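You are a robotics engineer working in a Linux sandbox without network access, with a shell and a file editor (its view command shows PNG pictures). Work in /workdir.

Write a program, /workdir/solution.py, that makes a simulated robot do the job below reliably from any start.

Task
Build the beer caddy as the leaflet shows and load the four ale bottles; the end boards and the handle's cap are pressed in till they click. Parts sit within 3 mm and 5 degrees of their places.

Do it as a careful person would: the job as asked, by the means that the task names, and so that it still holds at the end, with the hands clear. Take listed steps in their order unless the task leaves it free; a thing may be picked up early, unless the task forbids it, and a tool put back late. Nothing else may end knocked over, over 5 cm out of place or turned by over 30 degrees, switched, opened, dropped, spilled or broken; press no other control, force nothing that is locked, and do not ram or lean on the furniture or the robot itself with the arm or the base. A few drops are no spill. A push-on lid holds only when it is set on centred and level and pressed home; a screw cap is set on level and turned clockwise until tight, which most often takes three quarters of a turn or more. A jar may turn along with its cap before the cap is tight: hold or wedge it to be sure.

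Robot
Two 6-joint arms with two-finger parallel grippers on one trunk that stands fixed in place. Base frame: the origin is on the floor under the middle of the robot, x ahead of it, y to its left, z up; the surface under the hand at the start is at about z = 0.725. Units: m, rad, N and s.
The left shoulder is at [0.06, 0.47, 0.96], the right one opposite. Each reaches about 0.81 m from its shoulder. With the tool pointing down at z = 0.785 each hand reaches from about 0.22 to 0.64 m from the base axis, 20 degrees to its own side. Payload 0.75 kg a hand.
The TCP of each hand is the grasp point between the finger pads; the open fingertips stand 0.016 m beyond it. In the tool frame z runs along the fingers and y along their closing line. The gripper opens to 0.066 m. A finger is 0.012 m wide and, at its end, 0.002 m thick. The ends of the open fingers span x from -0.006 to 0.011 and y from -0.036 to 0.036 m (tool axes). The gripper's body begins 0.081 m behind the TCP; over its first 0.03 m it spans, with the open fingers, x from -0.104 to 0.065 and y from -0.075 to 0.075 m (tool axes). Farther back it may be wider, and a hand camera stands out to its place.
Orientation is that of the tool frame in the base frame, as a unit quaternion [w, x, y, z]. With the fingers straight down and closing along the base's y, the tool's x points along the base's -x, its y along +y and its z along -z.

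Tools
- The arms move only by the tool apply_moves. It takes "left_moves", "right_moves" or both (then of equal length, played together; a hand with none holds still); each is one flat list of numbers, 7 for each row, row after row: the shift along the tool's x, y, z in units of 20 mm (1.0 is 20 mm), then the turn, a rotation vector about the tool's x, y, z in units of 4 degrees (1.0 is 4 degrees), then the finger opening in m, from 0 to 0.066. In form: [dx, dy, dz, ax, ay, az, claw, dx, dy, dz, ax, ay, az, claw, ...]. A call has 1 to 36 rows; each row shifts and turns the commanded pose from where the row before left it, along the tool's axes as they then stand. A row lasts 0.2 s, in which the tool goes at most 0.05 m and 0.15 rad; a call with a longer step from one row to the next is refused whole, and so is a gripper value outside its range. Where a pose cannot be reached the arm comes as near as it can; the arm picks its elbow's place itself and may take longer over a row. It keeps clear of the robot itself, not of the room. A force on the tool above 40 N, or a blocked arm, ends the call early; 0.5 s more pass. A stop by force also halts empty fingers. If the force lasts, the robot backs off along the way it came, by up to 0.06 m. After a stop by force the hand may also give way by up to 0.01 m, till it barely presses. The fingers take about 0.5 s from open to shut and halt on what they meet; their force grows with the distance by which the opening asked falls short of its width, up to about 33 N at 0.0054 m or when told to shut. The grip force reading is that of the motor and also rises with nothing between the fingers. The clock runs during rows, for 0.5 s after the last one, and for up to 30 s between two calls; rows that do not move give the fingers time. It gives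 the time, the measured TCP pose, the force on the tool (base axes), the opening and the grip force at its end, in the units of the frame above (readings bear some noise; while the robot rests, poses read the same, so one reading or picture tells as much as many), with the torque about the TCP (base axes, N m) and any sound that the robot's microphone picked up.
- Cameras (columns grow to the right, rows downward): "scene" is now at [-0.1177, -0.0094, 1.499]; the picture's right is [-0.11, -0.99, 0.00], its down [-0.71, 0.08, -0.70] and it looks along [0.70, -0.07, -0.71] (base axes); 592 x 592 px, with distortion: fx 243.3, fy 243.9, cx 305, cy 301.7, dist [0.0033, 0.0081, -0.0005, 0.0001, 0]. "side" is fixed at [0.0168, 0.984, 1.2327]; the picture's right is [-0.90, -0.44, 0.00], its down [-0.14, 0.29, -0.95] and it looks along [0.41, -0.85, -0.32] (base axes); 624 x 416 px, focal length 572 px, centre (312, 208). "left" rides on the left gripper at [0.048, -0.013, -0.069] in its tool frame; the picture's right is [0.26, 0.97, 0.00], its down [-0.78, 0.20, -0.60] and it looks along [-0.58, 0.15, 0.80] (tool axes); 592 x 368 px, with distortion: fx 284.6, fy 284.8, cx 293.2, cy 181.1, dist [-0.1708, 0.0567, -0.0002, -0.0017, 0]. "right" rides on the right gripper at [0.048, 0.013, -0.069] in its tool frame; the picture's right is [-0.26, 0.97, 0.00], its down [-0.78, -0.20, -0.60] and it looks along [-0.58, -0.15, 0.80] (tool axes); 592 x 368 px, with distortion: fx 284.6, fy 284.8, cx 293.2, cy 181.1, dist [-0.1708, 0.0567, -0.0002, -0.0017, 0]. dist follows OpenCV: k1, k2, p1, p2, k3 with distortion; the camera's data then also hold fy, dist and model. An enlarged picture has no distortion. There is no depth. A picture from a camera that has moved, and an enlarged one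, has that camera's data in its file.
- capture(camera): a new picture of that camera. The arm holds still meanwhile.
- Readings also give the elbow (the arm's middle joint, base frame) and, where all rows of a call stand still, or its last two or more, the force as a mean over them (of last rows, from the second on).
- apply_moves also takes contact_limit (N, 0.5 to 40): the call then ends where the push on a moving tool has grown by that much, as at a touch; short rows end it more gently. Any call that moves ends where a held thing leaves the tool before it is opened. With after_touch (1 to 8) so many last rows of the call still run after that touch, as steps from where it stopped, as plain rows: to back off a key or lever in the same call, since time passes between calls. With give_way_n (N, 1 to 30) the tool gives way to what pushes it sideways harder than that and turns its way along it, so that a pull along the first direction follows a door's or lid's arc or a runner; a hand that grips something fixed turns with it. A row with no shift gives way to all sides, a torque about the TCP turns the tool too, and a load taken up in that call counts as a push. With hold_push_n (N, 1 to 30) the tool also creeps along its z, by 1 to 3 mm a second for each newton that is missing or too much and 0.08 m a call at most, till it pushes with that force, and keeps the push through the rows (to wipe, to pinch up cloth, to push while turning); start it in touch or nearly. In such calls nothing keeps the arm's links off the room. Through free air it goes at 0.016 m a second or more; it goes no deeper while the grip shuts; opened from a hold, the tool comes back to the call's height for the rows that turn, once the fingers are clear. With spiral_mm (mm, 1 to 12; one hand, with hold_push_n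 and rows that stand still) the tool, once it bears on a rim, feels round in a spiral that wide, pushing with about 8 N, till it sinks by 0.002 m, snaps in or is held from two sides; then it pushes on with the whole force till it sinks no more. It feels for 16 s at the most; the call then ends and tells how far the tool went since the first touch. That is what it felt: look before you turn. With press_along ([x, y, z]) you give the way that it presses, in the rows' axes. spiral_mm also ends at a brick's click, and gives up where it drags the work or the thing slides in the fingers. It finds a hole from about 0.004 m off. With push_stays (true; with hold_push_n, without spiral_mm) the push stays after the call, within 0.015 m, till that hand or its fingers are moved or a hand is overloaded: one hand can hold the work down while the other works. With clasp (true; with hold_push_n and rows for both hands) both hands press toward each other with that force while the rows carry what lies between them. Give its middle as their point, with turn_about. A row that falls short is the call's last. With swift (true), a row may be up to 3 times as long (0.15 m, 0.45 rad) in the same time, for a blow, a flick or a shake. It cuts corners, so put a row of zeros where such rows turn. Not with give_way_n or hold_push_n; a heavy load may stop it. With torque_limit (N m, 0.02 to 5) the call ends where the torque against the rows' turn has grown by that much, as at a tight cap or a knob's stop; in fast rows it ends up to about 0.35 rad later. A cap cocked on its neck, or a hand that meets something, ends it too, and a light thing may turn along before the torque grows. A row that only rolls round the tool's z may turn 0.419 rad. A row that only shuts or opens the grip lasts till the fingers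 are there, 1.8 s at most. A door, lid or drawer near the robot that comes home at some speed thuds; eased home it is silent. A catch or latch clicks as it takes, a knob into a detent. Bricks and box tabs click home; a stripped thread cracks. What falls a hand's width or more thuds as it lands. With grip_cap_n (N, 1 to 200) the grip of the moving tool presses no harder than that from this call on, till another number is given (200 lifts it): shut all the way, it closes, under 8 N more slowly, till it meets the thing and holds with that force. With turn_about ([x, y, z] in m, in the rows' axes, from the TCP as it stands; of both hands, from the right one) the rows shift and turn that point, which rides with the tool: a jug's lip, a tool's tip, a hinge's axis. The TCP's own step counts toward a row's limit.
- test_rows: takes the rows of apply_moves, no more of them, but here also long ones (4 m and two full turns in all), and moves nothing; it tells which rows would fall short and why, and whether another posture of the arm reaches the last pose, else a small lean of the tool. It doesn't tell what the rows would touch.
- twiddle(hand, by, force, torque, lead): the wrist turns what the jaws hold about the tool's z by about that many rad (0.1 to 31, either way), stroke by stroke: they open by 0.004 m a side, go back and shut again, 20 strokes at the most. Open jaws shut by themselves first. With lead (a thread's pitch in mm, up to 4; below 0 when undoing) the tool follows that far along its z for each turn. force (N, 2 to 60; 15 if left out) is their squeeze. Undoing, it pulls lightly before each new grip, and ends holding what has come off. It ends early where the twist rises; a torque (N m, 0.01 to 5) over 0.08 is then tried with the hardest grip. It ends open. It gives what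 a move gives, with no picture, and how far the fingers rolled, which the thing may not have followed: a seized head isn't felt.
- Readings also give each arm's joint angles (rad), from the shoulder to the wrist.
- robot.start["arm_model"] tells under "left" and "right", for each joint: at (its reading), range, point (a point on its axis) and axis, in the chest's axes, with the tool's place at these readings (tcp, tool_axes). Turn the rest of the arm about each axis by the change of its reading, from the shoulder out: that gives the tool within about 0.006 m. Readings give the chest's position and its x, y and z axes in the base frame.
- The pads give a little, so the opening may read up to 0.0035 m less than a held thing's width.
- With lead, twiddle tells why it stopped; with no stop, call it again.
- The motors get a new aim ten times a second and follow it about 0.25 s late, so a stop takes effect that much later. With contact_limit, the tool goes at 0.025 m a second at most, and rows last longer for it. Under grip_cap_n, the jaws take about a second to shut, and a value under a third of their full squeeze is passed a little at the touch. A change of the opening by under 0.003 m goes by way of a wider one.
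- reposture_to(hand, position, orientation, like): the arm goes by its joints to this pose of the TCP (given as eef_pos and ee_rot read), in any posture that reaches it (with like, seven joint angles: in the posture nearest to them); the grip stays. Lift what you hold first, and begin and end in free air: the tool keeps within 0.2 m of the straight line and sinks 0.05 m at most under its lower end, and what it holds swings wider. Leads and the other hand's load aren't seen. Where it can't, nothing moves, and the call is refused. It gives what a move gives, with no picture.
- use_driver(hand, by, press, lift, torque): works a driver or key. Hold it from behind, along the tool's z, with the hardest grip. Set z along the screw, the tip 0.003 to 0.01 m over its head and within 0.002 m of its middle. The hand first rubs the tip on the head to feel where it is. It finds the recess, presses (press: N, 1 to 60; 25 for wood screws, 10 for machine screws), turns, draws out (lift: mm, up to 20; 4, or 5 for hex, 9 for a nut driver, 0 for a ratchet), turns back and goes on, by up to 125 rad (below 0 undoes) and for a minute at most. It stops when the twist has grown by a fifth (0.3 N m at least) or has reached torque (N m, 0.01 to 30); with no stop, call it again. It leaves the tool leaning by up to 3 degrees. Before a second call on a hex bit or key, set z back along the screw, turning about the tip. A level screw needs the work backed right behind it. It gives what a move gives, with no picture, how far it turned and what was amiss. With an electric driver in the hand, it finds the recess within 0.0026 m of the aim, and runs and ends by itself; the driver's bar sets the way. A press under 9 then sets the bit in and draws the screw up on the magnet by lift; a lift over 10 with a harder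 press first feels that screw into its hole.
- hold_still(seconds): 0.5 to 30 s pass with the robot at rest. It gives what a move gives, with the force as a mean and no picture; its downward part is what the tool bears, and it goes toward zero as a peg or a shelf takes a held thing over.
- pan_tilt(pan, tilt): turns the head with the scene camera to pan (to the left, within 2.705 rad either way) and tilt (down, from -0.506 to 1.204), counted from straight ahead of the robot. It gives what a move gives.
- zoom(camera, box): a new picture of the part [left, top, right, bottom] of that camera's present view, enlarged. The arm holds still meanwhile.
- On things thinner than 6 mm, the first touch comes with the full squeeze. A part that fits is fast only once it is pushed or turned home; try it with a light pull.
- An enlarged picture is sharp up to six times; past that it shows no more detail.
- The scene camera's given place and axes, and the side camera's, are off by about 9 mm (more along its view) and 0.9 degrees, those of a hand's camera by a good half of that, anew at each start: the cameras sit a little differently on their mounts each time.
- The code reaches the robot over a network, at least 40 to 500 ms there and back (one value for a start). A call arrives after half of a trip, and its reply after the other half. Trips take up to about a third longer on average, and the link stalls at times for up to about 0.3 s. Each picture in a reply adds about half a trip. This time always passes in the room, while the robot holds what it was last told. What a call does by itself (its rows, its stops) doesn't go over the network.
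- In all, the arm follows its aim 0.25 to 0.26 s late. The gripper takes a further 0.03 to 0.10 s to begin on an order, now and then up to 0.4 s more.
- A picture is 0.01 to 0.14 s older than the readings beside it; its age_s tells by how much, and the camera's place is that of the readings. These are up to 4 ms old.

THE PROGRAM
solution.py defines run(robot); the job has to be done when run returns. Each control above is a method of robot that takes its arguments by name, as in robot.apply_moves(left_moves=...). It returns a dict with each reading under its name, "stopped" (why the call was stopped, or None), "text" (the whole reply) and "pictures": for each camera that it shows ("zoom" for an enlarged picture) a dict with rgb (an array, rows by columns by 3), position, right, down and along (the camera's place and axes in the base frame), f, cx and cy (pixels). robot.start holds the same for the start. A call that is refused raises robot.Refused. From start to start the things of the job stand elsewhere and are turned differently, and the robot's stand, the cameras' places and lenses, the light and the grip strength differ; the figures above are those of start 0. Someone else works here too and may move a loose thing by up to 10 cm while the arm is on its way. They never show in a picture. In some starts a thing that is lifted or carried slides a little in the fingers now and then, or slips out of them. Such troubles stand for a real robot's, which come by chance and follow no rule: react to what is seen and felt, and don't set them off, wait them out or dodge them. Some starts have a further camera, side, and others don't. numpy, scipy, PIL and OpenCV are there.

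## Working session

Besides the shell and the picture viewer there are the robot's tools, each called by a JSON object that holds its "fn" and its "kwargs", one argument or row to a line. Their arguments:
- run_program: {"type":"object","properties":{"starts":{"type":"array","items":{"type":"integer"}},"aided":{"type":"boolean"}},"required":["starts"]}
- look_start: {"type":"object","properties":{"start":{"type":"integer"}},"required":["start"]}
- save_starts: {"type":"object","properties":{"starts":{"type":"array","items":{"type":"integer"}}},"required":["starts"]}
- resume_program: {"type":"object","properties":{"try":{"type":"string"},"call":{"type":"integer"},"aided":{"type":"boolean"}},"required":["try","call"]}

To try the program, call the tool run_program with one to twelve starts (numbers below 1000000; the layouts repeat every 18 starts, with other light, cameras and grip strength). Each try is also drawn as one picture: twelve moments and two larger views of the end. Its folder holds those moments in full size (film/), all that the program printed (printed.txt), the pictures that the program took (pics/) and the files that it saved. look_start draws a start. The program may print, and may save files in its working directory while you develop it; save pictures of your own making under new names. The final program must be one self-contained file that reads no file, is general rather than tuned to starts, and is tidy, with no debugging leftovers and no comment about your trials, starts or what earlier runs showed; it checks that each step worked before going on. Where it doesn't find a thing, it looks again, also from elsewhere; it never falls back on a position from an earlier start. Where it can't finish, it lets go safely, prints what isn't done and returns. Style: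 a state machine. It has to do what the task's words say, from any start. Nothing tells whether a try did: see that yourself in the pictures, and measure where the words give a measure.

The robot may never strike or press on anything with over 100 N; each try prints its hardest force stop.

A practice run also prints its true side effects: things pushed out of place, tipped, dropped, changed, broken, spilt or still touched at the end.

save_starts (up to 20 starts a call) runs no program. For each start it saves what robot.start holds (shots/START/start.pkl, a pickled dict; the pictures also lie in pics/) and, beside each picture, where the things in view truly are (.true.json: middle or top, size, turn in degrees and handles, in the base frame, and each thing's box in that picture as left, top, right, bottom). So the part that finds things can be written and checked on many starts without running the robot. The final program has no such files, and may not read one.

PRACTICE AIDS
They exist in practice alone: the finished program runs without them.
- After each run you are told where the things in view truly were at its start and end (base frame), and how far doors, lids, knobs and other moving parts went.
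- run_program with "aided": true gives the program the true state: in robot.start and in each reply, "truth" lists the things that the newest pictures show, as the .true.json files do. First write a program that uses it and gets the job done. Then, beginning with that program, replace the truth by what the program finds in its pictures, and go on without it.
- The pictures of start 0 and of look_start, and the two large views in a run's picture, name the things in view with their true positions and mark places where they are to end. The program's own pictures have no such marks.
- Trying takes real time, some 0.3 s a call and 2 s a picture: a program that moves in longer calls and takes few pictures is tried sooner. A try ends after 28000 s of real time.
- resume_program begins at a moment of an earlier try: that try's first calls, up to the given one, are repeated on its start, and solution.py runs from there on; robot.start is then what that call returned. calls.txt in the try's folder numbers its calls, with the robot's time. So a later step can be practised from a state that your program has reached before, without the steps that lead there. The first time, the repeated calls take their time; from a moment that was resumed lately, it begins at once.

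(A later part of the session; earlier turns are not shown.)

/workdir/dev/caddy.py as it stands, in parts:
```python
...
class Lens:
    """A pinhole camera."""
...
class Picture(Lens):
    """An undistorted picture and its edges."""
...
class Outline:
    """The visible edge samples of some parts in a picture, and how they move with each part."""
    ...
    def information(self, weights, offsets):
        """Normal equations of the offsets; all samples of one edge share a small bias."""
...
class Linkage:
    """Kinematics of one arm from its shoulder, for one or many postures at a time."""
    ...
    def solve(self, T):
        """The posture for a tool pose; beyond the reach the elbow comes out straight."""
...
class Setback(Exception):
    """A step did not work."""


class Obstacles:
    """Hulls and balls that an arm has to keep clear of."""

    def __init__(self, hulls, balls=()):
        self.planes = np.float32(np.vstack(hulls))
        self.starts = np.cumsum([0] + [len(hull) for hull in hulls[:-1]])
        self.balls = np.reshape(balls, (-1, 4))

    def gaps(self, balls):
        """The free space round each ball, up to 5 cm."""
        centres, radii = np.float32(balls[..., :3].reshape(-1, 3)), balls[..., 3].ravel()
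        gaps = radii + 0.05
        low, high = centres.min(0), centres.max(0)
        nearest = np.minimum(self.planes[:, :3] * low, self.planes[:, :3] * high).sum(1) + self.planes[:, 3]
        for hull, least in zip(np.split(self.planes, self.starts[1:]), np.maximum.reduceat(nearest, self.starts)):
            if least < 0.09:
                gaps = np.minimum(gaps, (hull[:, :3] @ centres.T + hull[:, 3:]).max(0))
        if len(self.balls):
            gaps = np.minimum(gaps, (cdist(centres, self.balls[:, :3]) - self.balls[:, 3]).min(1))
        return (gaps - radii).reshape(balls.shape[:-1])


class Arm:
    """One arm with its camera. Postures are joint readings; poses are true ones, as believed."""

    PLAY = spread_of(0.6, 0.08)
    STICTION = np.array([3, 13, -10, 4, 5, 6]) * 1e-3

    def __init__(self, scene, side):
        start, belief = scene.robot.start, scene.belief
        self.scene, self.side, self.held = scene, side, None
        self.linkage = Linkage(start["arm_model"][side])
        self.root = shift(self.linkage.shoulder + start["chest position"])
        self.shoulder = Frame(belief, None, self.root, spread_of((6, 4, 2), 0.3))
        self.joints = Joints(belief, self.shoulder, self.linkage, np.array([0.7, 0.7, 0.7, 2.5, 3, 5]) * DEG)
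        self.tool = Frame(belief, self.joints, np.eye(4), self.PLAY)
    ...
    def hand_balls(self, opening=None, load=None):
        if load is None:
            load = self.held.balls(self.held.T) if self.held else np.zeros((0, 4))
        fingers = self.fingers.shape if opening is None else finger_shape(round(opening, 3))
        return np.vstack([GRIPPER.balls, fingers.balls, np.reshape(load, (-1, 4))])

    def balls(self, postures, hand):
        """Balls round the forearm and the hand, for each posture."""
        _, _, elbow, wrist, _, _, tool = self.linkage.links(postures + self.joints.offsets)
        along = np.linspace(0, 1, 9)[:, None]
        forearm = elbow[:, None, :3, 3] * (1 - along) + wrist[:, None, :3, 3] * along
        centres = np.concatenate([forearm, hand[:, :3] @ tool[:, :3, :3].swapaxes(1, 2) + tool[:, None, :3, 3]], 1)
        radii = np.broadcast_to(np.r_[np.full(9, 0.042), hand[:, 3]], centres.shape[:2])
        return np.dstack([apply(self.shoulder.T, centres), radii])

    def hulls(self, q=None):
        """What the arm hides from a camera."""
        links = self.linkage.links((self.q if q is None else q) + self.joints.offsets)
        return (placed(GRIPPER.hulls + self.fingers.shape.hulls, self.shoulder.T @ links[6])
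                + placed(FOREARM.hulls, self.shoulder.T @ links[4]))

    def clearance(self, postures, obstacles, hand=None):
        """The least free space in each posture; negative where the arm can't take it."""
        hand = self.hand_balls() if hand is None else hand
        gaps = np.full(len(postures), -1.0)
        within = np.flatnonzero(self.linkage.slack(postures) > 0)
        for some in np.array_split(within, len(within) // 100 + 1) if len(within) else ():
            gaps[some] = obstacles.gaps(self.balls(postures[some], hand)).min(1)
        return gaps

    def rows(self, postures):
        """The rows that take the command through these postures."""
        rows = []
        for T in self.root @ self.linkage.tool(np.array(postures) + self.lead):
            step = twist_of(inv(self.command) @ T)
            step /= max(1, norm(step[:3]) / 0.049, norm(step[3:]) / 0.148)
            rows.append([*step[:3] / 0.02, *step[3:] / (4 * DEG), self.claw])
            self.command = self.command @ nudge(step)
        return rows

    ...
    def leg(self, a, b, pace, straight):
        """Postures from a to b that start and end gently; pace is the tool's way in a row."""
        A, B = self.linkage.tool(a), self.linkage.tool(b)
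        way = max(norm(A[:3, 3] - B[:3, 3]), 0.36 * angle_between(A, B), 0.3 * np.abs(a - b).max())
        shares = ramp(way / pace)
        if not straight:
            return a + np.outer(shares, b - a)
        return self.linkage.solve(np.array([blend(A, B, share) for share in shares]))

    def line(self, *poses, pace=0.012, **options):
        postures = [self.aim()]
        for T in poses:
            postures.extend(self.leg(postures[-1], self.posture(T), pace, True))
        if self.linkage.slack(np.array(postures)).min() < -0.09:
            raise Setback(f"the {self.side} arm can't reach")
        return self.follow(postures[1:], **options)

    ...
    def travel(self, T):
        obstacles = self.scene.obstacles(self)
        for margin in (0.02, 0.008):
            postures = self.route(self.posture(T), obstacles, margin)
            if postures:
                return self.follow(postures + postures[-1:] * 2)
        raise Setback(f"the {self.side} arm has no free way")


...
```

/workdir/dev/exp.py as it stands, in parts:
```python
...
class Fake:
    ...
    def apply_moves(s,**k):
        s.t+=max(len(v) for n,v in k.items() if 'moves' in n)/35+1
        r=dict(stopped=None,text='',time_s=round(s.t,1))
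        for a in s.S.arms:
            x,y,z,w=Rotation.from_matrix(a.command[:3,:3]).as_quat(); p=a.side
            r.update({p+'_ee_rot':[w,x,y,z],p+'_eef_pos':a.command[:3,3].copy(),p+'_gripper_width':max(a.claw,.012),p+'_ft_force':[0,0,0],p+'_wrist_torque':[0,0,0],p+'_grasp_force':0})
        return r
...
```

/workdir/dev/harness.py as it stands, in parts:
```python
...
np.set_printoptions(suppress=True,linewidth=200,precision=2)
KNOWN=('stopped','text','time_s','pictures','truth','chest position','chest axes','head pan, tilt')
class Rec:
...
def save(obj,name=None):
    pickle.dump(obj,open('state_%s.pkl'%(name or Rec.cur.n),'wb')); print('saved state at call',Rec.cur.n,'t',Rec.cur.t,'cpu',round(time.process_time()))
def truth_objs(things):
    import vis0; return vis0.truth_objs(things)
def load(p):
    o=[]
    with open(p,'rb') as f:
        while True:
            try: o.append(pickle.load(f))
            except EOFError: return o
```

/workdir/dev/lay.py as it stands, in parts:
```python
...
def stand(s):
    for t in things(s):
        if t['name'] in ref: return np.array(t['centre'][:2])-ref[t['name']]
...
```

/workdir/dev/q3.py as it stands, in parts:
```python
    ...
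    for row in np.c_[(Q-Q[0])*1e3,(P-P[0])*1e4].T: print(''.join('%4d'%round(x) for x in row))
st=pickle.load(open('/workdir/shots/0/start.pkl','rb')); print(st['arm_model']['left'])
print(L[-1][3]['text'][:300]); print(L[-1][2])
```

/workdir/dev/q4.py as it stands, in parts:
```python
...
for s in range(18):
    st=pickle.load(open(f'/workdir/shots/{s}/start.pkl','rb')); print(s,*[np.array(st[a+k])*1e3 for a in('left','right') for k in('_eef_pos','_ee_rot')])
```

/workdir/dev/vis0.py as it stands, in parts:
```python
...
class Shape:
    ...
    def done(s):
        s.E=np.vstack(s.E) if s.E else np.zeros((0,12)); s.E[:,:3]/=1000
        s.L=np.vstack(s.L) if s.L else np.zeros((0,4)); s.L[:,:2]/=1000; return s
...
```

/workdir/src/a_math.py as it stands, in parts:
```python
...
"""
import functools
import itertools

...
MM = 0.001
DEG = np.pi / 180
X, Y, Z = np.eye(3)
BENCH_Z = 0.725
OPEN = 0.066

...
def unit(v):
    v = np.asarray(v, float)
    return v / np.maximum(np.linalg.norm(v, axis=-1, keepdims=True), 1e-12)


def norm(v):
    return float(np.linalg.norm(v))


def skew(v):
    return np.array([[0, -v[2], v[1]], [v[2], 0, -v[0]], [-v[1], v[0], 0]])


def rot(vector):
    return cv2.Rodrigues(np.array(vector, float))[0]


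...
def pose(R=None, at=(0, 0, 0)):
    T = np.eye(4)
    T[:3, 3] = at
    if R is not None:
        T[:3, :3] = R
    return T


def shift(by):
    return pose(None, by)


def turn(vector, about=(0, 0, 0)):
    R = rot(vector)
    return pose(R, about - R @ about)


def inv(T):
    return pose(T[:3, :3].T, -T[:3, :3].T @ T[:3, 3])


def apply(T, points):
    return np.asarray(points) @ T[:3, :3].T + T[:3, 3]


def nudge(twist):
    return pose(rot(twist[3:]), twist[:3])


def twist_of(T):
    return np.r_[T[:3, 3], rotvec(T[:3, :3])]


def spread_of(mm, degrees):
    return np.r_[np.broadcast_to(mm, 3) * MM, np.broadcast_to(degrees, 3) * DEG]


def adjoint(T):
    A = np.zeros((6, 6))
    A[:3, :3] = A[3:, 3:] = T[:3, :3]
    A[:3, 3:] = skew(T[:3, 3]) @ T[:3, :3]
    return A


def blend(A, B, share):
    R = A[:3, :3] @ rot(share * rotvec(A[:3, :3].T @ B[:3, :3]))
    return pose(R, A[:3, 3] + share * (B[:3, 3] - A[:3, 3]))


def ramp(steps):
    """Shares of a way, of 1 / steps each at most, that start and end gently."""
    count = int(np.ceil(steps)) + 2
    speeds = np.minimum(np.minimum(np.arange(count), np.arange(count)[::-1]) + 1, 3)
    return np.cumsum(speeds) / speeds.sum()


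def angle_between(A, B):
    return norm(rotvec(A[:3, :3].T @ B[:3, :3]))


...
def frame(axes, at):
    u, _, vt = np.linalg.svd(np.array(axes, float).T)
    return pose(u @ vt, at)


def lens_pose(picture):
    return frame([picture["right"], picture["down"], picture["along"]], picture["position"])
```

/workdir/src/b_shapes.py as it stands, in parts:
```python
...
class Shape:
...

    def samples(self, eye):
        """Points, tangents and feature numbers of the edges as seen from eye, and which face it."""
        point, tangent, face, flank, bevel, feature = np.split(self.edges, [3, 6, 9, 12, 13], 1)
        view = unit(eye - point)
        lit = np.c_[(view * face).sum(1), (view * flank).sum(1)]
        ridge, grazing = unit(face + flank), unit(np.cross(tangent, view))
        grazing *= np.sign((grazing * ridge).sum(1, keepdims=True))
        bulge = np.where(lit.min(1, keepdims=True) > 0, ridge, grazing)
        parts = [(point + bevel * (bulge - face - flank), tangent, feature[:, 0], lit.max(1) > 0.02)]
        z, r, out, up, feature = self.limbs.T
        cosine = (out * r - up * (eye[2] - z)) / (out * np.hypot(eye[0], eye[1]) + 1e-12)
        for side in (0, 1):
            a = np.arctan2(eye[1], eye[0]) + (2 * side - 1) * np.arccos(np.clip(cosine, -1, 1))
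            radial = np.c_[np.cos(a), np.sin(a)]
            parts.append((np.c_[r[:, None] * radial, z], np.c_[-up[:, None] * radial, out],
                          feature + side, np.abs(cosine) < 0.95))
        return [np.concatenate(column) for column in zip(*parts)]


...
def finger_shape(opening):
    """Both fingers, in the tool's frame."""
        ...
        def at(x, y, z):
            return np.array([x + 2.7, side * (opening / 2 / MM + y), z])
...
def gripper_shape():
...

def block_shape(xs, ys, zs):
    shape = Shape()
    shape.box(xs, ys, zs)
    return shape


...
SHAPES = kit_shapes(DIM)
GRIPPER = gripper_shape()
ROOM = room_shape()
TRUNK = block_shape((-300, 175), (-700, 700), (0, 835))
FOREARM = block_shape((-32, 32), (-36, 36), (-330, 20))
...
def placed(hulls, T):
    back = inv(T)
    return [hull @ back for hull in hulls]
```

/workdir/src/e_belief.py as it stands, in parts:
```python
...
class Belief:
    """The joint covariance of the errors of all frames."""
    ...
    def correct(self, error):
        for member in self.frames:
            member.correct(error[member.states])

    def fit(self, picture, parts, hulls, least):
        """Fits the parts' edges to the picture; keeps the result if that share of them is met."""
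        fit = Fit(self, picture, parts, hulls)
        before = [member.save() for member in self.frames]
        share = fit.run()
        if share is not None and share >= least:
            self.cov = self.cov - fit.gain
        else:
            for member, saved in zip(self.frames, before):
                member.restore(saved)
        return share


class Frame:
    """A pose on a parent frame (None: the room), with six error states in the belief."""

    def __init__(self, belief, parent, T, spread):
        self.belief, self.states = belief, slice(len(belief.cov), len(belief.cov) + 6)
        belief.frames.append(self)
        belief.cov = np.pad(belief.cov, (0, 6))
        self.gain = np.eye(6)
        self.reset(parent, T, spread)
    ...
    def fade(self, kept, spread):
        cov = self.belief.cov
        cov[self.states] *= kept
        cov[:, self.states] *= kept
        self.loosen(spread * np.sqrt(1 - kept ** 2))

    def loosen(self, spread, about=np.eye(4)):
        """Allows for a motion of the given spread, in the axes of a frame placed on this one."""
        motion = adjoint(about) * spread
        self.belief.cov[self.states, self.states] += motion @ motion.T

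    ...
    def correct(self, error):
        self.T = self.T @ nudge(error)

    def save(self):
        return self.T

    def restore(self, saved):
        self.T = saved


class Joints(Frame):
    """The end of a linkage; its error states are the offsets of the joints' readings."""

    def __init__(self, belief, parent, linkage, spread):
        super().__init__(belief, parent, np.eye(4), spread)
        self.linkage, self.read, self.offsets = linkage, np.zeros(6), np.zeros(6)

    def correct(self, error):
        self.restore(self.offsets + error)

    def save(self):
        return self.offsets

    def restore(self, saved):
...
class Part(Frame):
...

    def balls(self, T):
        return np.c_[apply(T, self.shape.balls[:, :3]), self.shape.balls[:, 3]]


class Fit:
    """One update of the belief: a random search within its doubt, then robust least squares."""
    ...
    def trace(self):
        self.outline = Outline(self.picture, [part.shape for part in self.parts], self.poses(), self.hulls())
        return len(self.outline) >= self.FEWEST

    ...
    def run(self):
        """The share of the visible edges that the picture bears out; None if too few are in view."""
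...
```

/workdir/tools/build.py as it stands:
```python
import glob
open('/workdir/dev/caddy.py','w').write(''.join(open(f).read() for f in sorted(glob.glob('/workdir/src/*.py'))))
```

```bash
cd /workdir
cat > src/f_arm.py <<'E'
# ---------------------------------------------------------------- the arms

class Setback(Exception):
    """A step did not work."""


class Obstacles:
    """Hulls and balls that an arm has to keep clear of."""

    def __init__(self, hulls, balls=()):
        self.hulls = [np.float32(hull) for hull in hulls]
        self.planes = np.vstack(self.hulls)
        self.starts = np.cumsum([0] + [len(hull) for hull in hulls[:-1]])
        self.balls = np.reshape(balls, (-1, 4))

    def gaps(self, balls):
        """The free space round each ball, up to 5 cm."""
        centres, radii = np.float32(balls[..., :3].reshape(-1, 3)), balls[..., 3].ravel()
        gaps = radii + 0.05
        low, high = centres.min(0), centres.max(0)
        nearest = np.minimum(self.planes[:, :3] * low, self.planes[:, :3] * high).sum(1) + self.planes[:, 3]
        for hull, least in zip(self.hulls, np.maximum.reduceat(nearest, self.starts)):
            if least < 0.09:
                gaps = np.minimum(gaps, (hull[:, :3] @ centres.T + hull[:, 3:]).max(0))
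        near = self.balls[((self.balls[:, :3] > low - 0.13) & (self.balls[:, :3] < high + 0.13)).all(1)]
        if len(near):
            gaps = np.minimum(gaps, (cdist(centres, near[:, :3]) - near[:, 3]).min(1))
        return (gaps - radii).reshape(balls.shape[:-1])


class Arm:
    """One arm with its camera. Postures are joint readings; poses are true ones, as believed.

    The joints are soft, so every command leads the wanted posture by what weight, friction and
    the wanted push take away from it.
    """

    PLAY = spread_of(0.6, 0.08)
    STIFFNESS = np.array([50, 260, 240, 60, 95, 25])
    FRICTION = np.array([3.5, 10, 5.5, 3, 3, 5]) * 1e-3
    SHIVER = np.outer([*np.linspace(3.6, 1, 12) * (-1) ** np.arange(12), 0, 0], [3, 13, -10, 4, 5, 6]) * 1e-3
    LINK_WEIGHTS = {2: 6.2, 3: 5.9, 6: 2.1}

    def __init__(self, scene, side):
        start, belief = scene.robot.start, scene.belief
        self.scene, self.side, self.held, self.claw = scene, side, None, OPEN
        self.linkage = Linkage(start["arm_model"][side])
        self.root = shift(self.linkage.shoulder + start["chest position"])
        outward = np.sign(self.root[1, 3])
        self.home = pose(rot(-0.4 * outward * Z) @ rot(2.9 * Y), (0.35, 0.39 * outward, 1.06))
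        self.shoulder = Frame(belief, None, self.root, spread_of((6, 4, 2), 0.3))
        self.joints = Joints(belief, self.shoulder, self.linkage, np.array([0.7, 0.7, 0.7, 2.5, 3, 5]) * DEG)
        self.tool = Frame(belief, self.joints, np.eye(4), self.PLAY)
        self.fingers = Part(belief, "fingers", None, self.tool, spread=spread_of(0.5, 0.5))
        self.note(start)
        self.restart(self.root @ self.linkage.tool(self.q + self.droop(self.q)))
        picture = start["pictures"][side]
        self.mount = inv(self.reading) @ lens_pose(picture)
        self.camera = Camera(belief, side, picture, self.tool, self.mount, spread_of(4, 0.4))

    def restart(self, command):
        self.command, self.aim, self.thrust, self.settled = command, self.q, np.zeros(6), 0

    def note(self, reply):
        w, *axis = reply[self.side + "_ee_rot"]
        self.read(pose(rot(unit(axis) * 2 * np.arctan2(norm(axis), w)), reply[self.side + "_eef_pos"]))
        self.width = reply[self.side + "_gripper_width"]
        self.fingers.shape = finger_shape(round(self.width, 3))

    def read(self, reading):
        self.reading, self.q = reading, self.linkage.solve(inv(self.root) @ reading)
        kept = np.exp(-norm(self.q - self.joints.read))
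        self.tool.fade(kept, self.PLAY)
        self.tool.T = blend(np.eye(4), self.tool.T, kept)
        self.joints.read = self.q
        self.joints.correct(0)

    def posture(self, T):
        return self.linkage.solve(inv(self.shoulder.T) @ T @ inv(self.tool.T)) - self.joints.offsets

    def pose_at(self, q):
        return self.shoulder.T @ self.linkage.tool(q + self.joints.offsets) @ self.tool.T

    def bringing(self, T):
        """The tool's pose that brings the held part to T."""
        return T @ inv(self.held.T)

    def hand(self):
        if self.held:
            return np.vstack([hand_balls(self.width), moved(self.held.shape.balls, self.held.T)])
        return hand_balls(self.claw)

    def balls(self, postures, hand):
        """Balls round the forearm and the hand, for each posture."""
        _, _, elbow, wrist, _, _, tool = self.linkage.links(postures + self.joints.offsets)
        along = np.linspace(0, 1, 9)[:, None]
        forearm = elbow[:, None, :3, 3] * (1 - along) + wrist[:, None, :3, 3] * along
        centres = np.concatenate([forearm, hand[:, :3] @ tool[:, :3, :3].swapaxes(1, 2) + tool[:, None, :3, 3]], 1)
        radii = np.broadcast_to(np.r_[np.full(9, 0.042), hand[:, 3]], centres.shape[:2])
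        return np.dstack([apply(self.shoulder.T, centres), radii])

    def hulls(self):
        """What the arm hides from a camera."""
        links = self.linkage.links(self.q + self.joints.offsets)
        return (placed(GRIPPER.hulls + self.fingers.shape.hulls, self.shoulder.T @ links[6])
                + placed(FOREARM.hulls, self.shoulder.T @ links[4]))

    def clearance(self, postures, obstacles, hand):
        """The least free space in each posture; negative where the arm can't take it."""
        gaps = np.full(len(postures), -1.0)
        within = np.flatnonzero(self.linkage.slack(postures) > 0)
        for first in range(0, len(within), 60):
            some = within[first:first + 60]
            gaps[some] = obstacles.gaps(self.balls(postures[some], hand)).min(1)
        return gaps

    def give(self, q, *loads):
        """How far the joints yield to loads, each a link, a point on it and the force that it exerts."""
        frames = np.array(self.linkage.links(q))
        axes, torques = frames[np.arange(6), :3, Linkage.AXES], np.zeros(6)
        for link, point, force in loads:
            levers = apply(frames[link], point) - frames[:link, :3, 3]
            torques[:link] += (axes[:link] * (levers @ skew(force))).sum(1)
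        return torques * self.linkage.signs / self.STIFFNESS

    def droop(self, q):
        loads = [(link, ZERO, weight * Z) for link, weight in self.LINK_WEIGHTS.items()]
        if self.held:
            loads.append((6, apply(self.held.T, self.held.shape.middle()), WEIGHTS[self.held.name] * Z))
        return self.give(q, *loads)

    def rows(self, postures):
        """The rows that take the command through these postures."""
        rows = []
        for T in self.root @ self.linkage.tool(np.array([q + self.droop(q) for q in postures])):
            step = twist_of(inv(self.command) @ T)
            step /= max(1, norm(step[:3]) / 0.049, norm(step[3:]) / 0.148)
            rows.append([*step[:3] / 0.02, *step[3:] / (4 * DEG), self.claw])
            self.command = self.command @ nudge(step)
        return rows

    def follow(self, postures):
        self.aim, self.thrust = postures[-1], np.zeros(6)
        self.scene.play({self: self.rows(postures)})

    def leg(self, a, b, pace, straight):
        """Postures from a to b that start and end gently; pace is the tool's way in a row."""
        A, B = self.linkage.tool(a), self.linkage.tool(b)
        way = max(norm(A[:3, 3] - B[:3, 3]), 0.36 * angle_between(A, B))
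        shares = ramp(max(way / pace, np.abs(a - b).max() / 0.11))
        if not straight:
            return a + np.outer(shares, b - a)
        return self.linkage.solve(np.array([blend(A, B, share) for share in shares]))

    def stroke(self, T, *pushes, pace=0.005, dwell=2):
        """Rows for a slow straight move to T that builds up pushes, each a point of the tool and a force."""
        q = self.posture(T)
        path = self.leg(self.aim, q, pace, True)
        if self.linkage.slack(path).min() < -0.095:
            raise Setback(f"the {self.side} arm can't reach")
        thrust = self.give(q, *[(6, point, force) for point, force in pushes])
        path += np.linspace(self.thrust, thrust, len(path) + 1)[1:]
        path += self.FRICTION * np.tanh((q + thrust - self.q) / 0.004)
        self.aim, self.thrust = q, thrust
        return self.rows([*path] + [path[-1]] * dwell + [q + thrust] * bool(dwell))

    def glide(self, T, *pushes, pace=0.005):
        self.scene.play({self: self.stroke(T, *pushes, pace=pace)})

    def settle(self, T):
        """Brings the tool to rest at T in free air; a dying shiver frees the joints from their friction."""
        for _ in range(3):
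            q = self.posture(T)
            self.follow([*self.leg(self.aim, q, 0.012, True), *(q + self.SHIVER)])
            self.settled += 1
            shown = self.root @ self.linkage.tool(self.q + self.droop(self.q))
            self.command = blend(self.command, shown, max(1 / self.settled, 0.4))
            if self.miss(T) < 2 * MM:
                break

    def miss(self, T):
        return norm(twist_of(inv(T) @ self.tool.world()) * [1, 1, 1, 0.1, 0.1, 0.1])

    def grip(self, opening):
        self.claw = opening
        self.scene.play({self: self.rows([self.aim + self.thrust] * 5)})

    def route(self, ends, obstacles, hand, level):
        """Postures from one end to the other, with as wide a margin as there is; level keeps the load so."""
        for margin in (0.02, 0.009):
            corners = self.roadmap(np.array(ends), obstacles, hand, level, margin)
            if corners:
                legs = [self.leg(a, b, 0.02 if level else 0.03, level) for a, b in zip(corners, corners[1:])]
                return [*np.vstack(legs), ends[1], ends[1]]
        return None

    def roadmap(self, nodes, obstacles, hand, level, margin):
        """A way over random postures; the legs between them are checked when they are needed."""
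        needed = np.minimum(obstacles.gaps(self.balls(nodes, hand)) - 3 * MM, margin)
        ends, free = self.pose_at(nodes), {}

        def passable(a, b):
            if (a, b) not in free:
                fine = self.leg(nodes[a], nodes[b], 0.02, level)
                least = needed[[end for end in (a, b) if end < 2]].min(0, initial=margin)
                free[a, b] = free[b, a] = (
                    self.linkage.slack(fine).min() > -0.06 and np.abs(np.diff(fine, axis=0)).max() < 0.3
                    and (obstacles.gaps(self.balls(fine, hand)) >= least).all())
            return free[a, b]

        for scatter in (0.03, 0.05, 0.07, 0.09, 0.12, 0):
            spaced = nodes * [1, 1, 0.7, 0.5, 0.5, 0.4]
            for _ in range(40):
                costs = cdist(spaced, spaced) + 0.2
                for leg, is_free in free.items():
                    costs[leg] *= is_free
                following = dijkstra(costs, indices=1, return_predecessors=True)[1]
                if following[0] < 0:
                    break
                way = [0]
                while way[-1] != 1 and passable(way[-1], following[way[-1]]):
                    way.append(following[way[-1]])
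                if way[-1] == 1:
                    return list(nodes[way])
            vias = self.posture(self.scattered(ends, scatter, level))
            nodes = np.vstack([nodes, vias[self.clearance(vias, obstacles, hand) > margin + 3 * MM][:14]])
        return None

    def scattered(self, ends, scatter, level):
        """Random poses round and above the way between two poses."""
        random = self.scene.belief.random
        poses = [blend(*ends, share) for share in np.clip(random.uniform(-0.4, 1.4, 200), 0, 1)]
        for T in poses:
            lean = random.normal(0, 4 * scatter, 3) * (Z if level else 1)
            T[:3, :3] = rot(lean * random.uniform()) @ T[:3, :3]
            T[:3, 3] += (random.normal(-0.3 * X, 1) * scatter + random.uniform(0, 0.25) * Z) * random.uniform()
        return np.array(poses)

    def travel(self, T):
        level = bool(self.held) and WEIGHTS[self.held.name] > 1
        postures = self.route((self.aim, self.posture(T)), self.scene.obstacles(self), self.hand(), level)
        if postures is None:
            raise Setback(f"the {self.side} arm has no free way")
        self.follow(postures)

    def retire(self):
        if not self.held and self.miss(self.home) > 0.05:
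            self.travel(self.home)


E
python3 - <<'E'
import re
p='/workdir/src/a_math.py'; s=open(p).read()
s=s.replace("X, Y, Z = np.eye(3)\n","X, Y, Z = np.eye(3)\nZERO = np.zeros(3)\n")
s=s.replace("import functools\n","import dataclasses\nimport enum\nimport functools\n")
s=s.replace('''def nudge(twist):''','''def moved(balls, T):
    return np.c_[apply(T, balls[:, :3]), balls[:, 3]]


def ball_gap(a, b):
    return (cdist(a[:, :3], b[:, :3]) - a[:, 3:] - b[:, 3]).min()


def turns(count):
    """Evenly spaced turns about z."""
    return np.array([turn(2 * np.pi * k / count * Z) for k in range(count)])


def nudge(twist):''')
open(p,'w').write(s)
p='/workdir/src/b_shapes.py'; s=open(p).read()
s=s.replace('''    def samples(self, eye):''','''    def middle(self):
        return (self.corners.min(0) + self.corners.max(0)) / 2

    def samples(self, eye):''')
s=s.replace('''def block_shape(''','''def hand_balls(opening):
    return np.vstack([GRIPPER.balls, finger_shape(round(opening, 3)).balls])


def block_shape(''')
s=s.replace("GRIPPER = gripper_shape()\n","WEIGHTS = dict(base=4.5, board=1.8, slat=0.4, handle=0.4, cap=0.1, bottle=5.0)\nSYMMETRIES = dict(base=turns(2), board=turns(2), slat=turns(2), rack=turns(1),\n                  handle=turns(24), cap=turns(24), bottle=turns(24))\nGRIPPER = gripper_shape()\n")
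open(p,'w').write(s)
p='/workdir/src/e_belief.py'; s=open(p).read()
s=s.replace('''    def balls(self, T):
        return np.c_[apply(T, self.shape.balls[:, :3]), self.shape.balls[:, 3]]
''','''    def corners(self):
        return apply(self.world(), self.shape.corners)

    def middle(self):
        return apply(self.world(), self.shape.middle())


class Camera(Frame):
    def __init__(self, belief, name, picture, parent, T, spread):
        super().__init__(belief, parent, T, spread)
        self.name, self.lens, self.bulge = name, Lens(picture, 2), picture.get("dist", [0, 0])[:2]

    def box(self, points, border):
        """The part of the view that shows the points with a border round them."""
        lens, seen = self.lens, apply(inv(self.world()), points)
        depth = np.maximum(seen[:, 2:], 0.05)
        flat = np.clip(seen[:, :2] / depth, -1.2, 1.2)
        square = (flat ** 2).sum(1, keepdims=True)
        pixels = lens.f * flat * (1 + square * (self.bulge[0] + square * self.bulge[1])) + lens.centre
        pixels = np.clip(pixels, 0, lens.size)
        scale = lens.f / np.median(depth)
        half = np.maximum(np.ptp(pixels, axis=0) / 2 + border * scale + 10, [0.06 * scale, 0.038 * scale])
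        middle = (pixels.min(0) + pixels.max(0)) / 2
        return [int(edge / 2) for edge in np.clip([middle - half, middle + half], 0, lens.size).ravel()]
''')
open(p,'w').write(s)
E
cat > src/g_scene.py <<'E'
# ---------------------------------------------------------------- the scene

class Scene:
    """The arms, the parts and the room, and the calls to the robot that keep them up to date."""

    def __init__(self, robot):
        self.robot, self.belief = robot, Belief()
        self.left, self.right = self.arms = Arm(self, "left"), Arm(self, "right")
        overview = robot.start["pictures"]["scene"]
        self.head = Camera(self.belief, "scene", overview, None, lens_pose(overview), spread_of((6, 6, 10), 0.6))
        self.parts, self.room, self.clicks = [], shift((0.31, 0.195, BENCH_Z)), 0

    def other(self, arm):
        return self.right if arm is self.left else self.left

    def holder(self, part):
        return next((arm for arm in self.arms if arm.held is part), None)

    def add(self, name, parent, T, spread):
        self.parts.append(Part(self.belief, name, SHAPES[name], parent, T, spread))
        return self.parts[-1]

    def named(self, name):
        return [part for part in self.parts if part.name == name]

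    def family(self, part):
        """The part with all that is mounted on it."""
        return [part] + [member for child in self.parts if child.parent is part for member in self.family(child)]

    def play(self, rows):
        """Plays each arm's rows together."""
        count = max(map(len, rows.values()))
        rows = {arm: own + [[0] * 6 + [arm.claw]] * (count - len(own)) for arm, own in rows.items()}
        for first in range(0, count, 36):
            reply = self.robot.apply_moves(
                **{arm.side + "_moves": np.ravel(own[first:first + 36]).tolist() for arm, own in rows.items()})
            self.clicks += str(reply.get("heard")).count("snap")
            for arm in self.arms:
                arm.note(reply)
            if reply["stopped"] or "out of reach" in reply["text"]:
                for arm in rows:
                    arm.restart(arm.reading)
                raise Setback(reply["stopped"] or "out of reach")

    def obstacles(self, arm=None, ignore=()):
        """The room and the parts; for one arm, the other one too."""
        hulls = placed(ROOM.hulls, self.room) + TRUNK.hulls
        for part in self.parts:
            if part not in ignore and not (arm and arm.held is part):
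                hulls += part.hulls()
        if arm is None:
            return Obstacles(hulls)
        other = self.other(arm)
        return Obstacles(hulls, other.balls(other.q[None], hand_balls(other.width)))

    def screens(self, camera):
        """All that may hide something from the camera, apart from the hand that bears it."""
        things = self.parts + [arm for arm in self.arms if arm.camera is not camera]
        return [hull for thing in things for hull in thing.hulls()]

    def snap(self, camera, points, border):
        """A picture from the camera, enlarged to these points."""
        data = self.robot.zoom(camera=camera.name, box=camera.box(points, border))["pictures"]["zoom"]
        for arm in self.arms:
            if arm.camera is camera:
                arm.read(lens_pose(data) @ inv(arm.mount))
        return Picture(data, camera)

    def blinds(self, camera):
        """The hulls that hide things from the camera, in its frame."""
        fingers = [hull for arm in self.arms if arm.camera is camera for hull in arm.fingers.hulls()]
        return placed(self.screens(camera) + fingers, inv(camera.world()))

    def fit(self, picture, parts, least):
        return self.belief.fit(picture, parts, lambda: self.blinds(picture.camera), least)

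    def unsettle(self, part, mm, degrees):
        """Allows for a part's having moved: in the fingers, or on what it stands on."""
        if self.holder(part):
            part.loosen(spread_of((mm, mm / 3, mm), (degrees / 2, degrees, degrees / 2)), inv(part.T))
        elif part.parent is None:
            part.loosen(spread_of((mm, mm, 0), (0, 0, degrees)), inv(part.world()) @ shift(part.middle()))
        else:
            part.loosen(spread_of(mm, degrees), shift(part.shape.middle()))

    def track(self, picture, part):
        """Fits the part and its family, allowing for more and more motion; tells whether that worked."""
        good, start, results = GOOD_FIT[part.name], self.belief.save(), []
        for mm, degrees in ((0.5, 0.4), (2, 2), (6, 7)):
            self.unsettle(part, mm, degrees)
            share = self.fit(picture, self.family(part), 0) or 0
            results.append((share - 0.01 * mm, self.belief.save()))
            self.belief.restore(start)
            if share > good + 0.2:
                break
        share, state = max(results, key=lambda result: result[0])
        self.belief.restore(state if share >= good else start)
        return share >= good

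    def look(self, arm, *parts):
        """Takes a picture of the parts and tells for each whether it was there."""
        points = np.vstack([member.corners() for part in parts for member in self.family(part)])
        doubt = max(norm(part.doubt(arm.camera)[:3]) for part in parts)
        picture = self.snap(arm.camera, points, 0.008 + 2 * doubt)
        return [self.track(picture, part) for part in parts]

    def view(self, arm, *parts, focus=None):
        """Takes the arm's camera to where it sees the parts well and looks at them."""
        arm.travel(self.vantage(arm, parts, parts[-1].middle() if focus is None else focus))
        if not arm.held and arm.claw < OPEN:
            arm.grip(OPEN)
        return self.look(arm, *parts)

    def vantage(self, arm, parts, focus, distances=(0.17, 0.36), heights=(20, 75)):
        """The tool pose from which the part, or one part against the other, is measured best."""
        random = self.belief.random
        bearing, roll = random.uniform(-np.pi, np.pi, (2, 4000))
        height = random.uniform(*heights, 4000) * DEG
        poses = np.tile(np.eye(4), (4000, 1, 1))
        poses[:, :3, :3] = Rotation.from_euler("ZYZ", np.c_[bearing, np.pi / 2 + height, roll]).as_matrix()
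        poses[:, :3, 3] = focus - random.uniform(*distances, (4000, 1)) * poses[:, :3, 2]
        postures = arm.posture(poses @ turn(-0.2 * X) @ inv(arm.camera.T))
        postures = postures[(arm.linkage.slack(postures) > 0.05) & (np.abs(postures[:, 3]) < 2)]
        postures = postures[np.argsort(np.abs(postures - arm.q).max(1) + random.uniform(0, 2, len(postures)))][:400]
        hand = arm.hand() if arm.held else hand_balls(OPEN)
        postures = postures[arm.clearance(postures, self.obstacles(arm), hand) > 0.035][:40]
        if not len(postures):
            raise Setback(f"the {arm.side} arm has no place to look from")
        screens, fingers = self.screens(arm.camera), placed(finger_shape(OPEN).hulls, inv(arm.camera.T))
        wanted = np.hstack([sign * adjoint(shift(-focus) @ part.world()) * measurable(part)
                            for sign, part in zip((1, -1), parts)])
        wanted[3:] *= 0.08
        costs = []
        for q in postures:
            back = inv(arm.pose_at(q) @ arm.camera.T)
            outline = Outline(arm.camera.lens, [part.shape for part in parts], [back @ part.world() for part in parts],
                              placed(screens, back) + fingers)
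            normal = np.diag(np.tile(spread_of(5, 2), len(parts)) ** -2)
            if len(outline):
                normal += outline.information(outline.apart, outline.apart)[0]
            error = np.trace(wanted @ np.linalg.solve(normal, wanted.T))
            costs.append(np.log(error) / 2 + 0.15 * np.abs(q - arm.q).max())
        return arm.pose_at(postures[np.argmin(costs)])


def measurable(part):
    """Which of a part's six motions show; a round one's turn about its axis doesn't."""
    return np.array([1, 1, 1, 1, 1, len(SYMMETRIES[part.name]) <= 2])


GOOD_FIT = dict(base=0.65, board=0.65, slat=0.62, rack=0.6, handle=0.6, cap=0.55, bottle=0.5)


E
python3 - <<'E'
p='/workdir/src/e_belief.py'; s=open(p).read()
a=s.index('    def fit(self, picture'); b=s.index('class Frame:')
s=s[:a]+'''    def save(self):
        return self.cov.copy(), [member.save() for member in self.frames]

    def restore(self, saved):
        self.cov = saved[0].copy()
        for member, own in zip(self.frames, saved[1]):
            member.restore(own)

    def fit(self, picture, parts, hulls, least):
        """Fits the parts' edges to the picture; keeps the result if that share of them is met."""
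        before, fit = self.save(), Fit(self, picture, parts, hulls)
        share = fit.run()
        if share is not None and share >= least:
            self.cov = self.cov - fit.gain
        else:
            self.restore(before)
        return share


'''+s[b:]
open(p,'w').write(s)
E
cat > src/i_plan.py <<'E'
# ---------------------------------------------------------------- grips and plans

BACK_OFF = 0.04


@dataclasses.dataclass
class Grips:
    """Tool poses on a part, what each costs, how thick the part is there and how far to open for it."""
    poses: np.ndarray
    costs: np.ndarray
    width: float
    opening: float

    def swept(self, grip):
        """Balls round the open hand on its way to a grip."""
        hand = hand_balls(self.opening)
        return np.vstack([moved(hand, grip @ shift(-back * Z)) for back in (0, BACK_OFF / 2, BACK_OFF)])


def pinches(name, width, opening, closings, down, spots, tilts, cost, reach=0):
    """Grips at each spot, with the tool tilted about the closing line, either way round."""
    poses, costs = [], []
    for closing, spot, tilt, flip in itertools.product(closings, spots, tilts, (1, -1)):
        along = rot(tilt * DEG * closing) @ down
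        axes = np.array([np.cross(flip * closing, along), flip * closing, along])
        poses.append(pose(axes.T, np.array(spot) * MM) @ shift((-2.7 * MM, 0, -reach * MM)))
        costs.append(cost(*spot, abs(tilt)))
    grips = Grips(np.array(poses), np.array(costs), width * MM, opening * MM)
    if name == "base":
        return grips
    free = Obstacles(SHAPES[name].hulls).gaps(np.array([grips.swept(grip) for grip in poses])).min(1) > 1.5 * MM
    return dataclasses.replace(grips, poses=grips.poses[free], costs=grips.costs[free])


GRIPS = dict(
    base=pinches("base", 46, 62, unit([(41, 35, 0), (-41, 35, 0)]), -Z, [(0, 0, 14)], range(-30, 31, 10),
                 lambda x, y, z, tilt: tilt / 60, reach=16),
    board=pinches("board", 12, 28, [Y], -Z, [(0, 0, 160)] + [(side * x, 0, z) for side in (1, -1)
                                                            for x, z in ((12, 155), (25, 140), (42, 112))],
                  range(-90, 91, 15), lambda x, y, z, tilt: abs(x) / 50 + tilt / 300),
    slat=pinches("slat", 8, 26, [X], -Z, [(0, y, 31) for y in range(-60, 61, 15)], range(-70, 71, 10),
                 lambda x, y, z, tilt: abs(y) / 60 + tilt / 300, reach=3),
    handle=pinches("handle", 30, 48, [X], Z, [(0, 0, -6)], range(20, 101, 10),
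                   lambda x, y, z, tilt: abs(tilt - 60) / 200, reach=4),
    cap=pinches("cap", 30, 48, [X], -Z, [(0, 0, 11)], range(0, 51, 10),
                lambda x, y, z, tilt: tilt / 200, reach=9),
    bottle=pinches("bottle", 26, 48, [X], -Z, [(0, 0, 175)], range(30, 91, 10),
                   lambda x, y, z, tilt: abs(tilt - 55) / 150, reach=2))


@dataclasses.dataclass
class Berth:
    """Where a part is to go or lies: equally good poses on a host, and the way in, as shifts from them."""
    host: Part
    seats: np.ndarray
    entry: list
    costs: np.ndarray = 0.0

    def world(self, seat, offset=ZERO):
        return (self.host.world() if self.host else np.eye(4)) @ shift(offset) @ seat

    def gate(self, seat):
        return self.world(seat, self.entry[0])


@dataclasses.dataclass
class Hold:
    """An arm's grip on a part that stands at a pose."""
    arm: Arm
    grip: np.ndarray
    at: np.ndarray

    def posture(self, offset=ZERO):
        return self.arm.posture(shift(offset) @ self.at @ self.grip)


class Planner:
    """Finds the holds that take one part from where it is to a berth."""

    LIFT = dict(base=0.025, board=0.06, slat=0.045, handle=0.04, cap=0.03, bottle=0.03)

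    def __init__(self, scene, part, berth, ignore=()):
        self.scene, self.part, self.berth, self.grips = scene, part, berth, GRIPS[part.name]
        self.obstacles = scene.obstacles(ignore=[part, *ignore])
        self.lift = self.LIFT[part.name] * Z

    def strain(self, arm, berth, grips):
        """How awkward each grip is at each seat and on the way in; infinite where it can't be done."""
        hand = hand_balls(self.grips.opening)
        tools = [berth.world(berth.seats, offset)[:, None] @ grips for offset in [ZERO, *berth.entry]]
        tools += [tools[0] @ shift(-back * Z) for back in (BACK_OFF / 2, BACK_OFF)]
        postures = arm.posture(np.reshape(tools, (len(tools), -1, 4, 4)))
        slack = arm.linkage.slack(postures).min(0)
        gaps = np.where((slack > 0.02) & (np.ptp(postures, axis=0).max(1) < 1.5), 1.0, -1.0)
        for some in postures:
            alive = gaps > 0
            gaps[alive] = np.minimum(gaps[alive], arm.clearance(some[alive], self.obstacles, hand))
        costs = (2.5 * np.maximum(0.45 - slack, 0) + 0.15 * np.abs(postures[0, :, 3])
                 + 2 * np.maximum(1 - gaps / 0.02, 0) ** 2)
        return np.where(gaps > 0, costs, np.inf).reshape(len(berth.seats), -1) + np.reshape(berth.costs, (-1, 1))

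    def sources(self, arm):
        """The poses of the part, the arm's grips on it and the cost of each pair."""
        if self.scene.holder(self.part):
            return self.part.world()[None], inv(self.part.T)[None], np.full((1, 1), 0 if arm.held is self.part else np.inf)
        lying = Berth(None, self.part.world() @ SYMMETRIES[self.part.name], [self.lift])
        return lying.seats, self.grips.poses, self.strain(arm, lying, self.grips.poses) + self.grips.costs

    def loaded(self, grip):
        return np.vstack([hand_balls(self.grips.width), moved(self.part.shape.balls, inv(grip))])

    def passable(self, first, goal):
        start = first.arm.aim if first.arm.held else first.posture(self.lift)
        return first.arm.route((start, first.arm.posture(goal @ first.grip)), self.obstacles,
                               self.loaded(first.grip), WEIGHTS[self.part.name] > 1)

    def direct(self):
        """The hold with which one arm can do it all and the seat that it gets to, or None."""
        options = []
        for arm in self.scene.arms:
            poses, grips, taking = self.sources(arm)
            usable = np.isfinite(taking).any(0)
            if not usable.any():
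                continue
            for grip, take, put in zip(grips[usable], taking.T[usable], self.strain(arm, self.berth, grips[usable]).T):
                way = cdist(arm.posture(poses @ grip), arm.posture(self.berth.gate(self.berth.seats) @ grip))
                costs = take[:, None] + put + 0.1 * way + np.maximum(way - 3, 0)
                source, seat = np.unravel_index(costs.argmin(), costs.shape)
                options.append((costs.min(), Hold(arm, grip, poses[source]), self.berth.seats[seat]))
        for cost, hold, seat in sorted(options, key=lambda option: option[0])[:5]:
            if np.isfinite(cost) and self.passable(hold, self.berth.gate(seat)):
                return hold, seat, cost
        return None

    def relay(self):
        """The first arm's hold, and the other arm's hold where it takes the part over, or None."""
        random, options = self.scene.belief.random, []
        middle, upright = self.part.shape.middle(), self.berth.world(self.berth.seats[0])[:3, :3]
        meetings = np.array([pose(rot(random.uniform(0, 2 * np.pi) * Z) @ upright,
                                  random.uniform((0.26, -0.06, 0.9), (0.4, 0.06, 1.08))) @ shift(-middle)
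                             for _ in range(150)])
        room = self.obstacles.gaps(np.array([moved(self.part.shape.balls, T) for T in meetings])).min(1)
        meeting = Berth(None, meetings[room > 0.03][:50], [])
        for giver in self.scene.arms if len(meeting.seats) else ():
            taker = self.scene.other(giver)
            poses, grips, taking = self.sources(giver)
            putting = self.strain(taker, self.berth, self.grips.poses).min(0) + self.grips.costs
            firsts, seconds = cheapest(taking.min(0), 25), cheapest(putting, 25)
            if not (len(firsts) and len(seconds)):
                continue
            giving = self.strain(giver, meeting, grips[firsts]).T
            getting = self.strain(taker, meeting, self.grips.poses[seconds]).T
            for (first, give), (second, get) in itertools.product(zip(firsts, giving), zip(seconds, getting)):
                cost = taking[:, first].min() + putting[second] + 0.5 * (give + get).min()
                if np.isfinite(cost):
                    gap = ball_gap(self.grips.swept(grips[first]), self.grips.swept(self.grips.poses[second]))
                    options.append((cost + (100 * max(0.016 - gap, 0) if gap > 0.006 else np.inf),
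                                    Hold(giver, grips[first], poses[taking[:, first].argmin()]),
                                    Hold(taker, self.grips.poses[second], meeting.seats[(give + get).argmin()])))
        for cost, first, second in sorted(options, key=lambda option: option[0])[:8]:
            if np.isfinite(cost) and self.passable(first, second.at):
                seat = self.berth.seats[self.strain(second.arm, self.berth, second.grip[None]).argmin()]
                if self.passable(second, self.berth.gate(seat)):
                    return first, second, cost
        return None


def cheapest(costs, count):
    order = np.argsort(costs)[:count]
    return order[np.isfinite(costs[order])]


E
cat > dev/off.py <<'E'
from harness import *
import lay
def scene(s):
    class Rb: start=pickle.load(open(f'/workdir/shots/{s}/start.pkl','rb'))
    S=Scene(Rb); o=lay.stand(s); objs=truth_objs(lay.things(s))
    for k,T in objs: S.add(k,None,T,spread_of(1,.1))
    if not S.named('rack'):
        b=min(S.named('slat'),key=lambda p:p.T[0,3]).T; R=b[:3,:3]*[np.sign(b[0,0]),np.sign(b[0,0]),1]; S.add('rack',None,pose(R,b[:3,3])@shift((.04,0,-.008)),spread_of(1,.1))
    S.room=shift((.31+o[0],S.named('rack')[0].T[1,3],BENCH_Z)); return S,o
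if __name__=='__main__':
  for s in map(int,sys.argv[1:]):
    S,o=scene(s); base,=S.named('base'); print('== layout',s,o,[len(S.named(k)) for k in SHAPES])
    st=shift((max(.412+o[0],.34),np.clip(0,S.room[1,3]-.25,S.room[1,3]-.218),BENCH_Z)); bottles=S.named('bottle')
    def do(tag,part,host,T,entry,ig=()):
        t=time.time(); B=Berth(host,T@SYMMETRIES[part.name],[np.array(e)*MM for e in entry]); P=Planner(S,part,B,ig); d=P.direct(); r=None if d and d[2]<4 else P.relay()
        f=lambda h:'%s at%s z%s'%(h.arm.side,(h.grip[:3,3]*1e3).round().astype(int),(h.at@h.grip)[:3,2].round(1))
        print('  ',tag,d and (f(d[0]),round(float(d[2]),1)),r and (f(r[0]),f(r[1]),round(float(r[2]),1)),'%.1fs'%(time.time()-t)); part.parent,part.T=host,T
    ig=bottles+S.named('cap')
    do('base',base,None,st,[(0,0,25)],ig)
    for p,y in zip(sorted(S.named('board'),key=lambda p:p.T[0,3]),(-1,1)): do('board%d'%y,p,base,shift((0,y*.082,.009)),[(0,0,40)],ig)
    for p,x in zip(sorted(S.named('slat'),key=lambda p:-p.T[0,3]),(1,-1)): do('slat%d'%x,p,base,shift((x*.0787,0,.0613)),[(0,0,65)],ig)
    H=pose(rot(X*np.pi/2),(0,.088,.195))
    for p in S.named('handle'): do('handle',p,base,shift(Y*.014)@H,[(0,205,0),(0,100,0)],ig); p.T=H
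    for p in S.named('cap'): do('cap',p,base,H@shift(Z*.181),[(0,-35,0)],ig)
    for p,(x,y) in zip(bottles,((1,1),(1,-1),(-1,1),(-1,-1))): do('bottle%d%d'%(x,y),p,base,shift((x*.041,y*.035,.010)),[(18*x,0,108),(0,0,105),(0,0,50)])
E
python3 tools/build.py && cd dev && python3 off.py 0 14 16
```

```text
== layout 0 [0. 0.] [1, 2, 2, 1, 1, 1, 4]
   base ('right at[-2 -2 30] z[ 0.2  0.3 -0.9]', 2.1) None 0.0s
   board-1 None None 1.2s
   board1 ('left at[ 40   0 113] z[ 0.  -0.5 -0.9]', 3.0) None 0.1s
   slat1 None None 0.3s
   slat-1 None ('left at[  0 -64  32] z[ 0.  -0.5 -0.9]', 'right at[ 0 18 33] z[-0.   0.2 -1. ]', 3.0) 3.9s
   handle ('left at[ 0  4 -3] z[ 0. -0. -1.]', 2.3) None 0.0s
   cap ('right at[ 0 -4 19] z[-0.1 -0.1 -1. ]', 2.7) None 0.1s
   bottle11 None None 0.1s
   bottle1-1 None None 0.1s
   bottle-11 ('right at[  0   0 178] z[ 0.8 -0.  -0.6]', 1.4) None 4.8s
   bottle-1-1 ('right at[  0   0 178] z[ 0.7 -0.4 -0.5]', 1.1) None 0.1s
== layout 14 [ 0.05 -0.05] [1, 2, 2, 1, 1, 1, 4]
   base ('right at[-2 -2 30] z[ 0.2  0.3 -0.9]', 2.3) None 0.0s
   board-1 None ('left at[-26   0 138] z[-0.1 -0.9 -0.5]', 'right at[  9   0 156] z[ 0.   0.3 -1. ]', 3.3) 0.3s
   board1 None None 0.0s
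   slat1 None None 0.3s
   slat-1 ('left at[ 0 11 33] z[-0.  -0.3 -0.9]', 3.8) None 2.1s
   handle ('left at[ 0  3 -3] z[ 0.   0.2 -1. ]', 3.7) None 0.0s
   cap None None 0.0s
   bottle11 None None 0.0s
   bottle1-1 None None 0.1s
   bottle-11 ('right at[  0  -3 175] z[ 0.5 -0.  -0.9]', 1.1) None 3.0s
   bottle-1-1 ('right at[  0   0 178] z[ 0.7 -0.4 -0.5]', 1.1) None 0.1s
== layout 16 [0.   0.15] [1, 2, 2, 1, 1, 1, 4]
   base ('left at[ 0  0 30] z[ 0.1 -0.1 -1. ]', 1.5) None 0.0s
   board-1 ('left at[  2   0 161] z[ 0.   0.5 -0.9]', 1.9) None 0.1s
   board1 ('left at[ 44   0 111] z[-0.  -0.5 -0.9]', 2.9) None 0.1s
   slat1 ('left at[ 0  3 33] z[-0.  -0.2 -1. ]', 2.2) None 0.1s
   slat-1 ('left at[  0 -18  34] z[ 0.  0. -1.]', 1.9) None 2.9s
   handle ('left at[ 0  3 -3] z[ 0.   0.2 -1. ]', 3.0) None 0.0s
   cap None None 0.0s
   bottle11 None None 0.1s
   bottle1-1 None None 0.1s
   bottle-11 None None 2.4s
   bottle-1-1 ('left at[  0   0 178] z[ 0.8 -0.2 -0.5]', 1.5) None 0.1s
```

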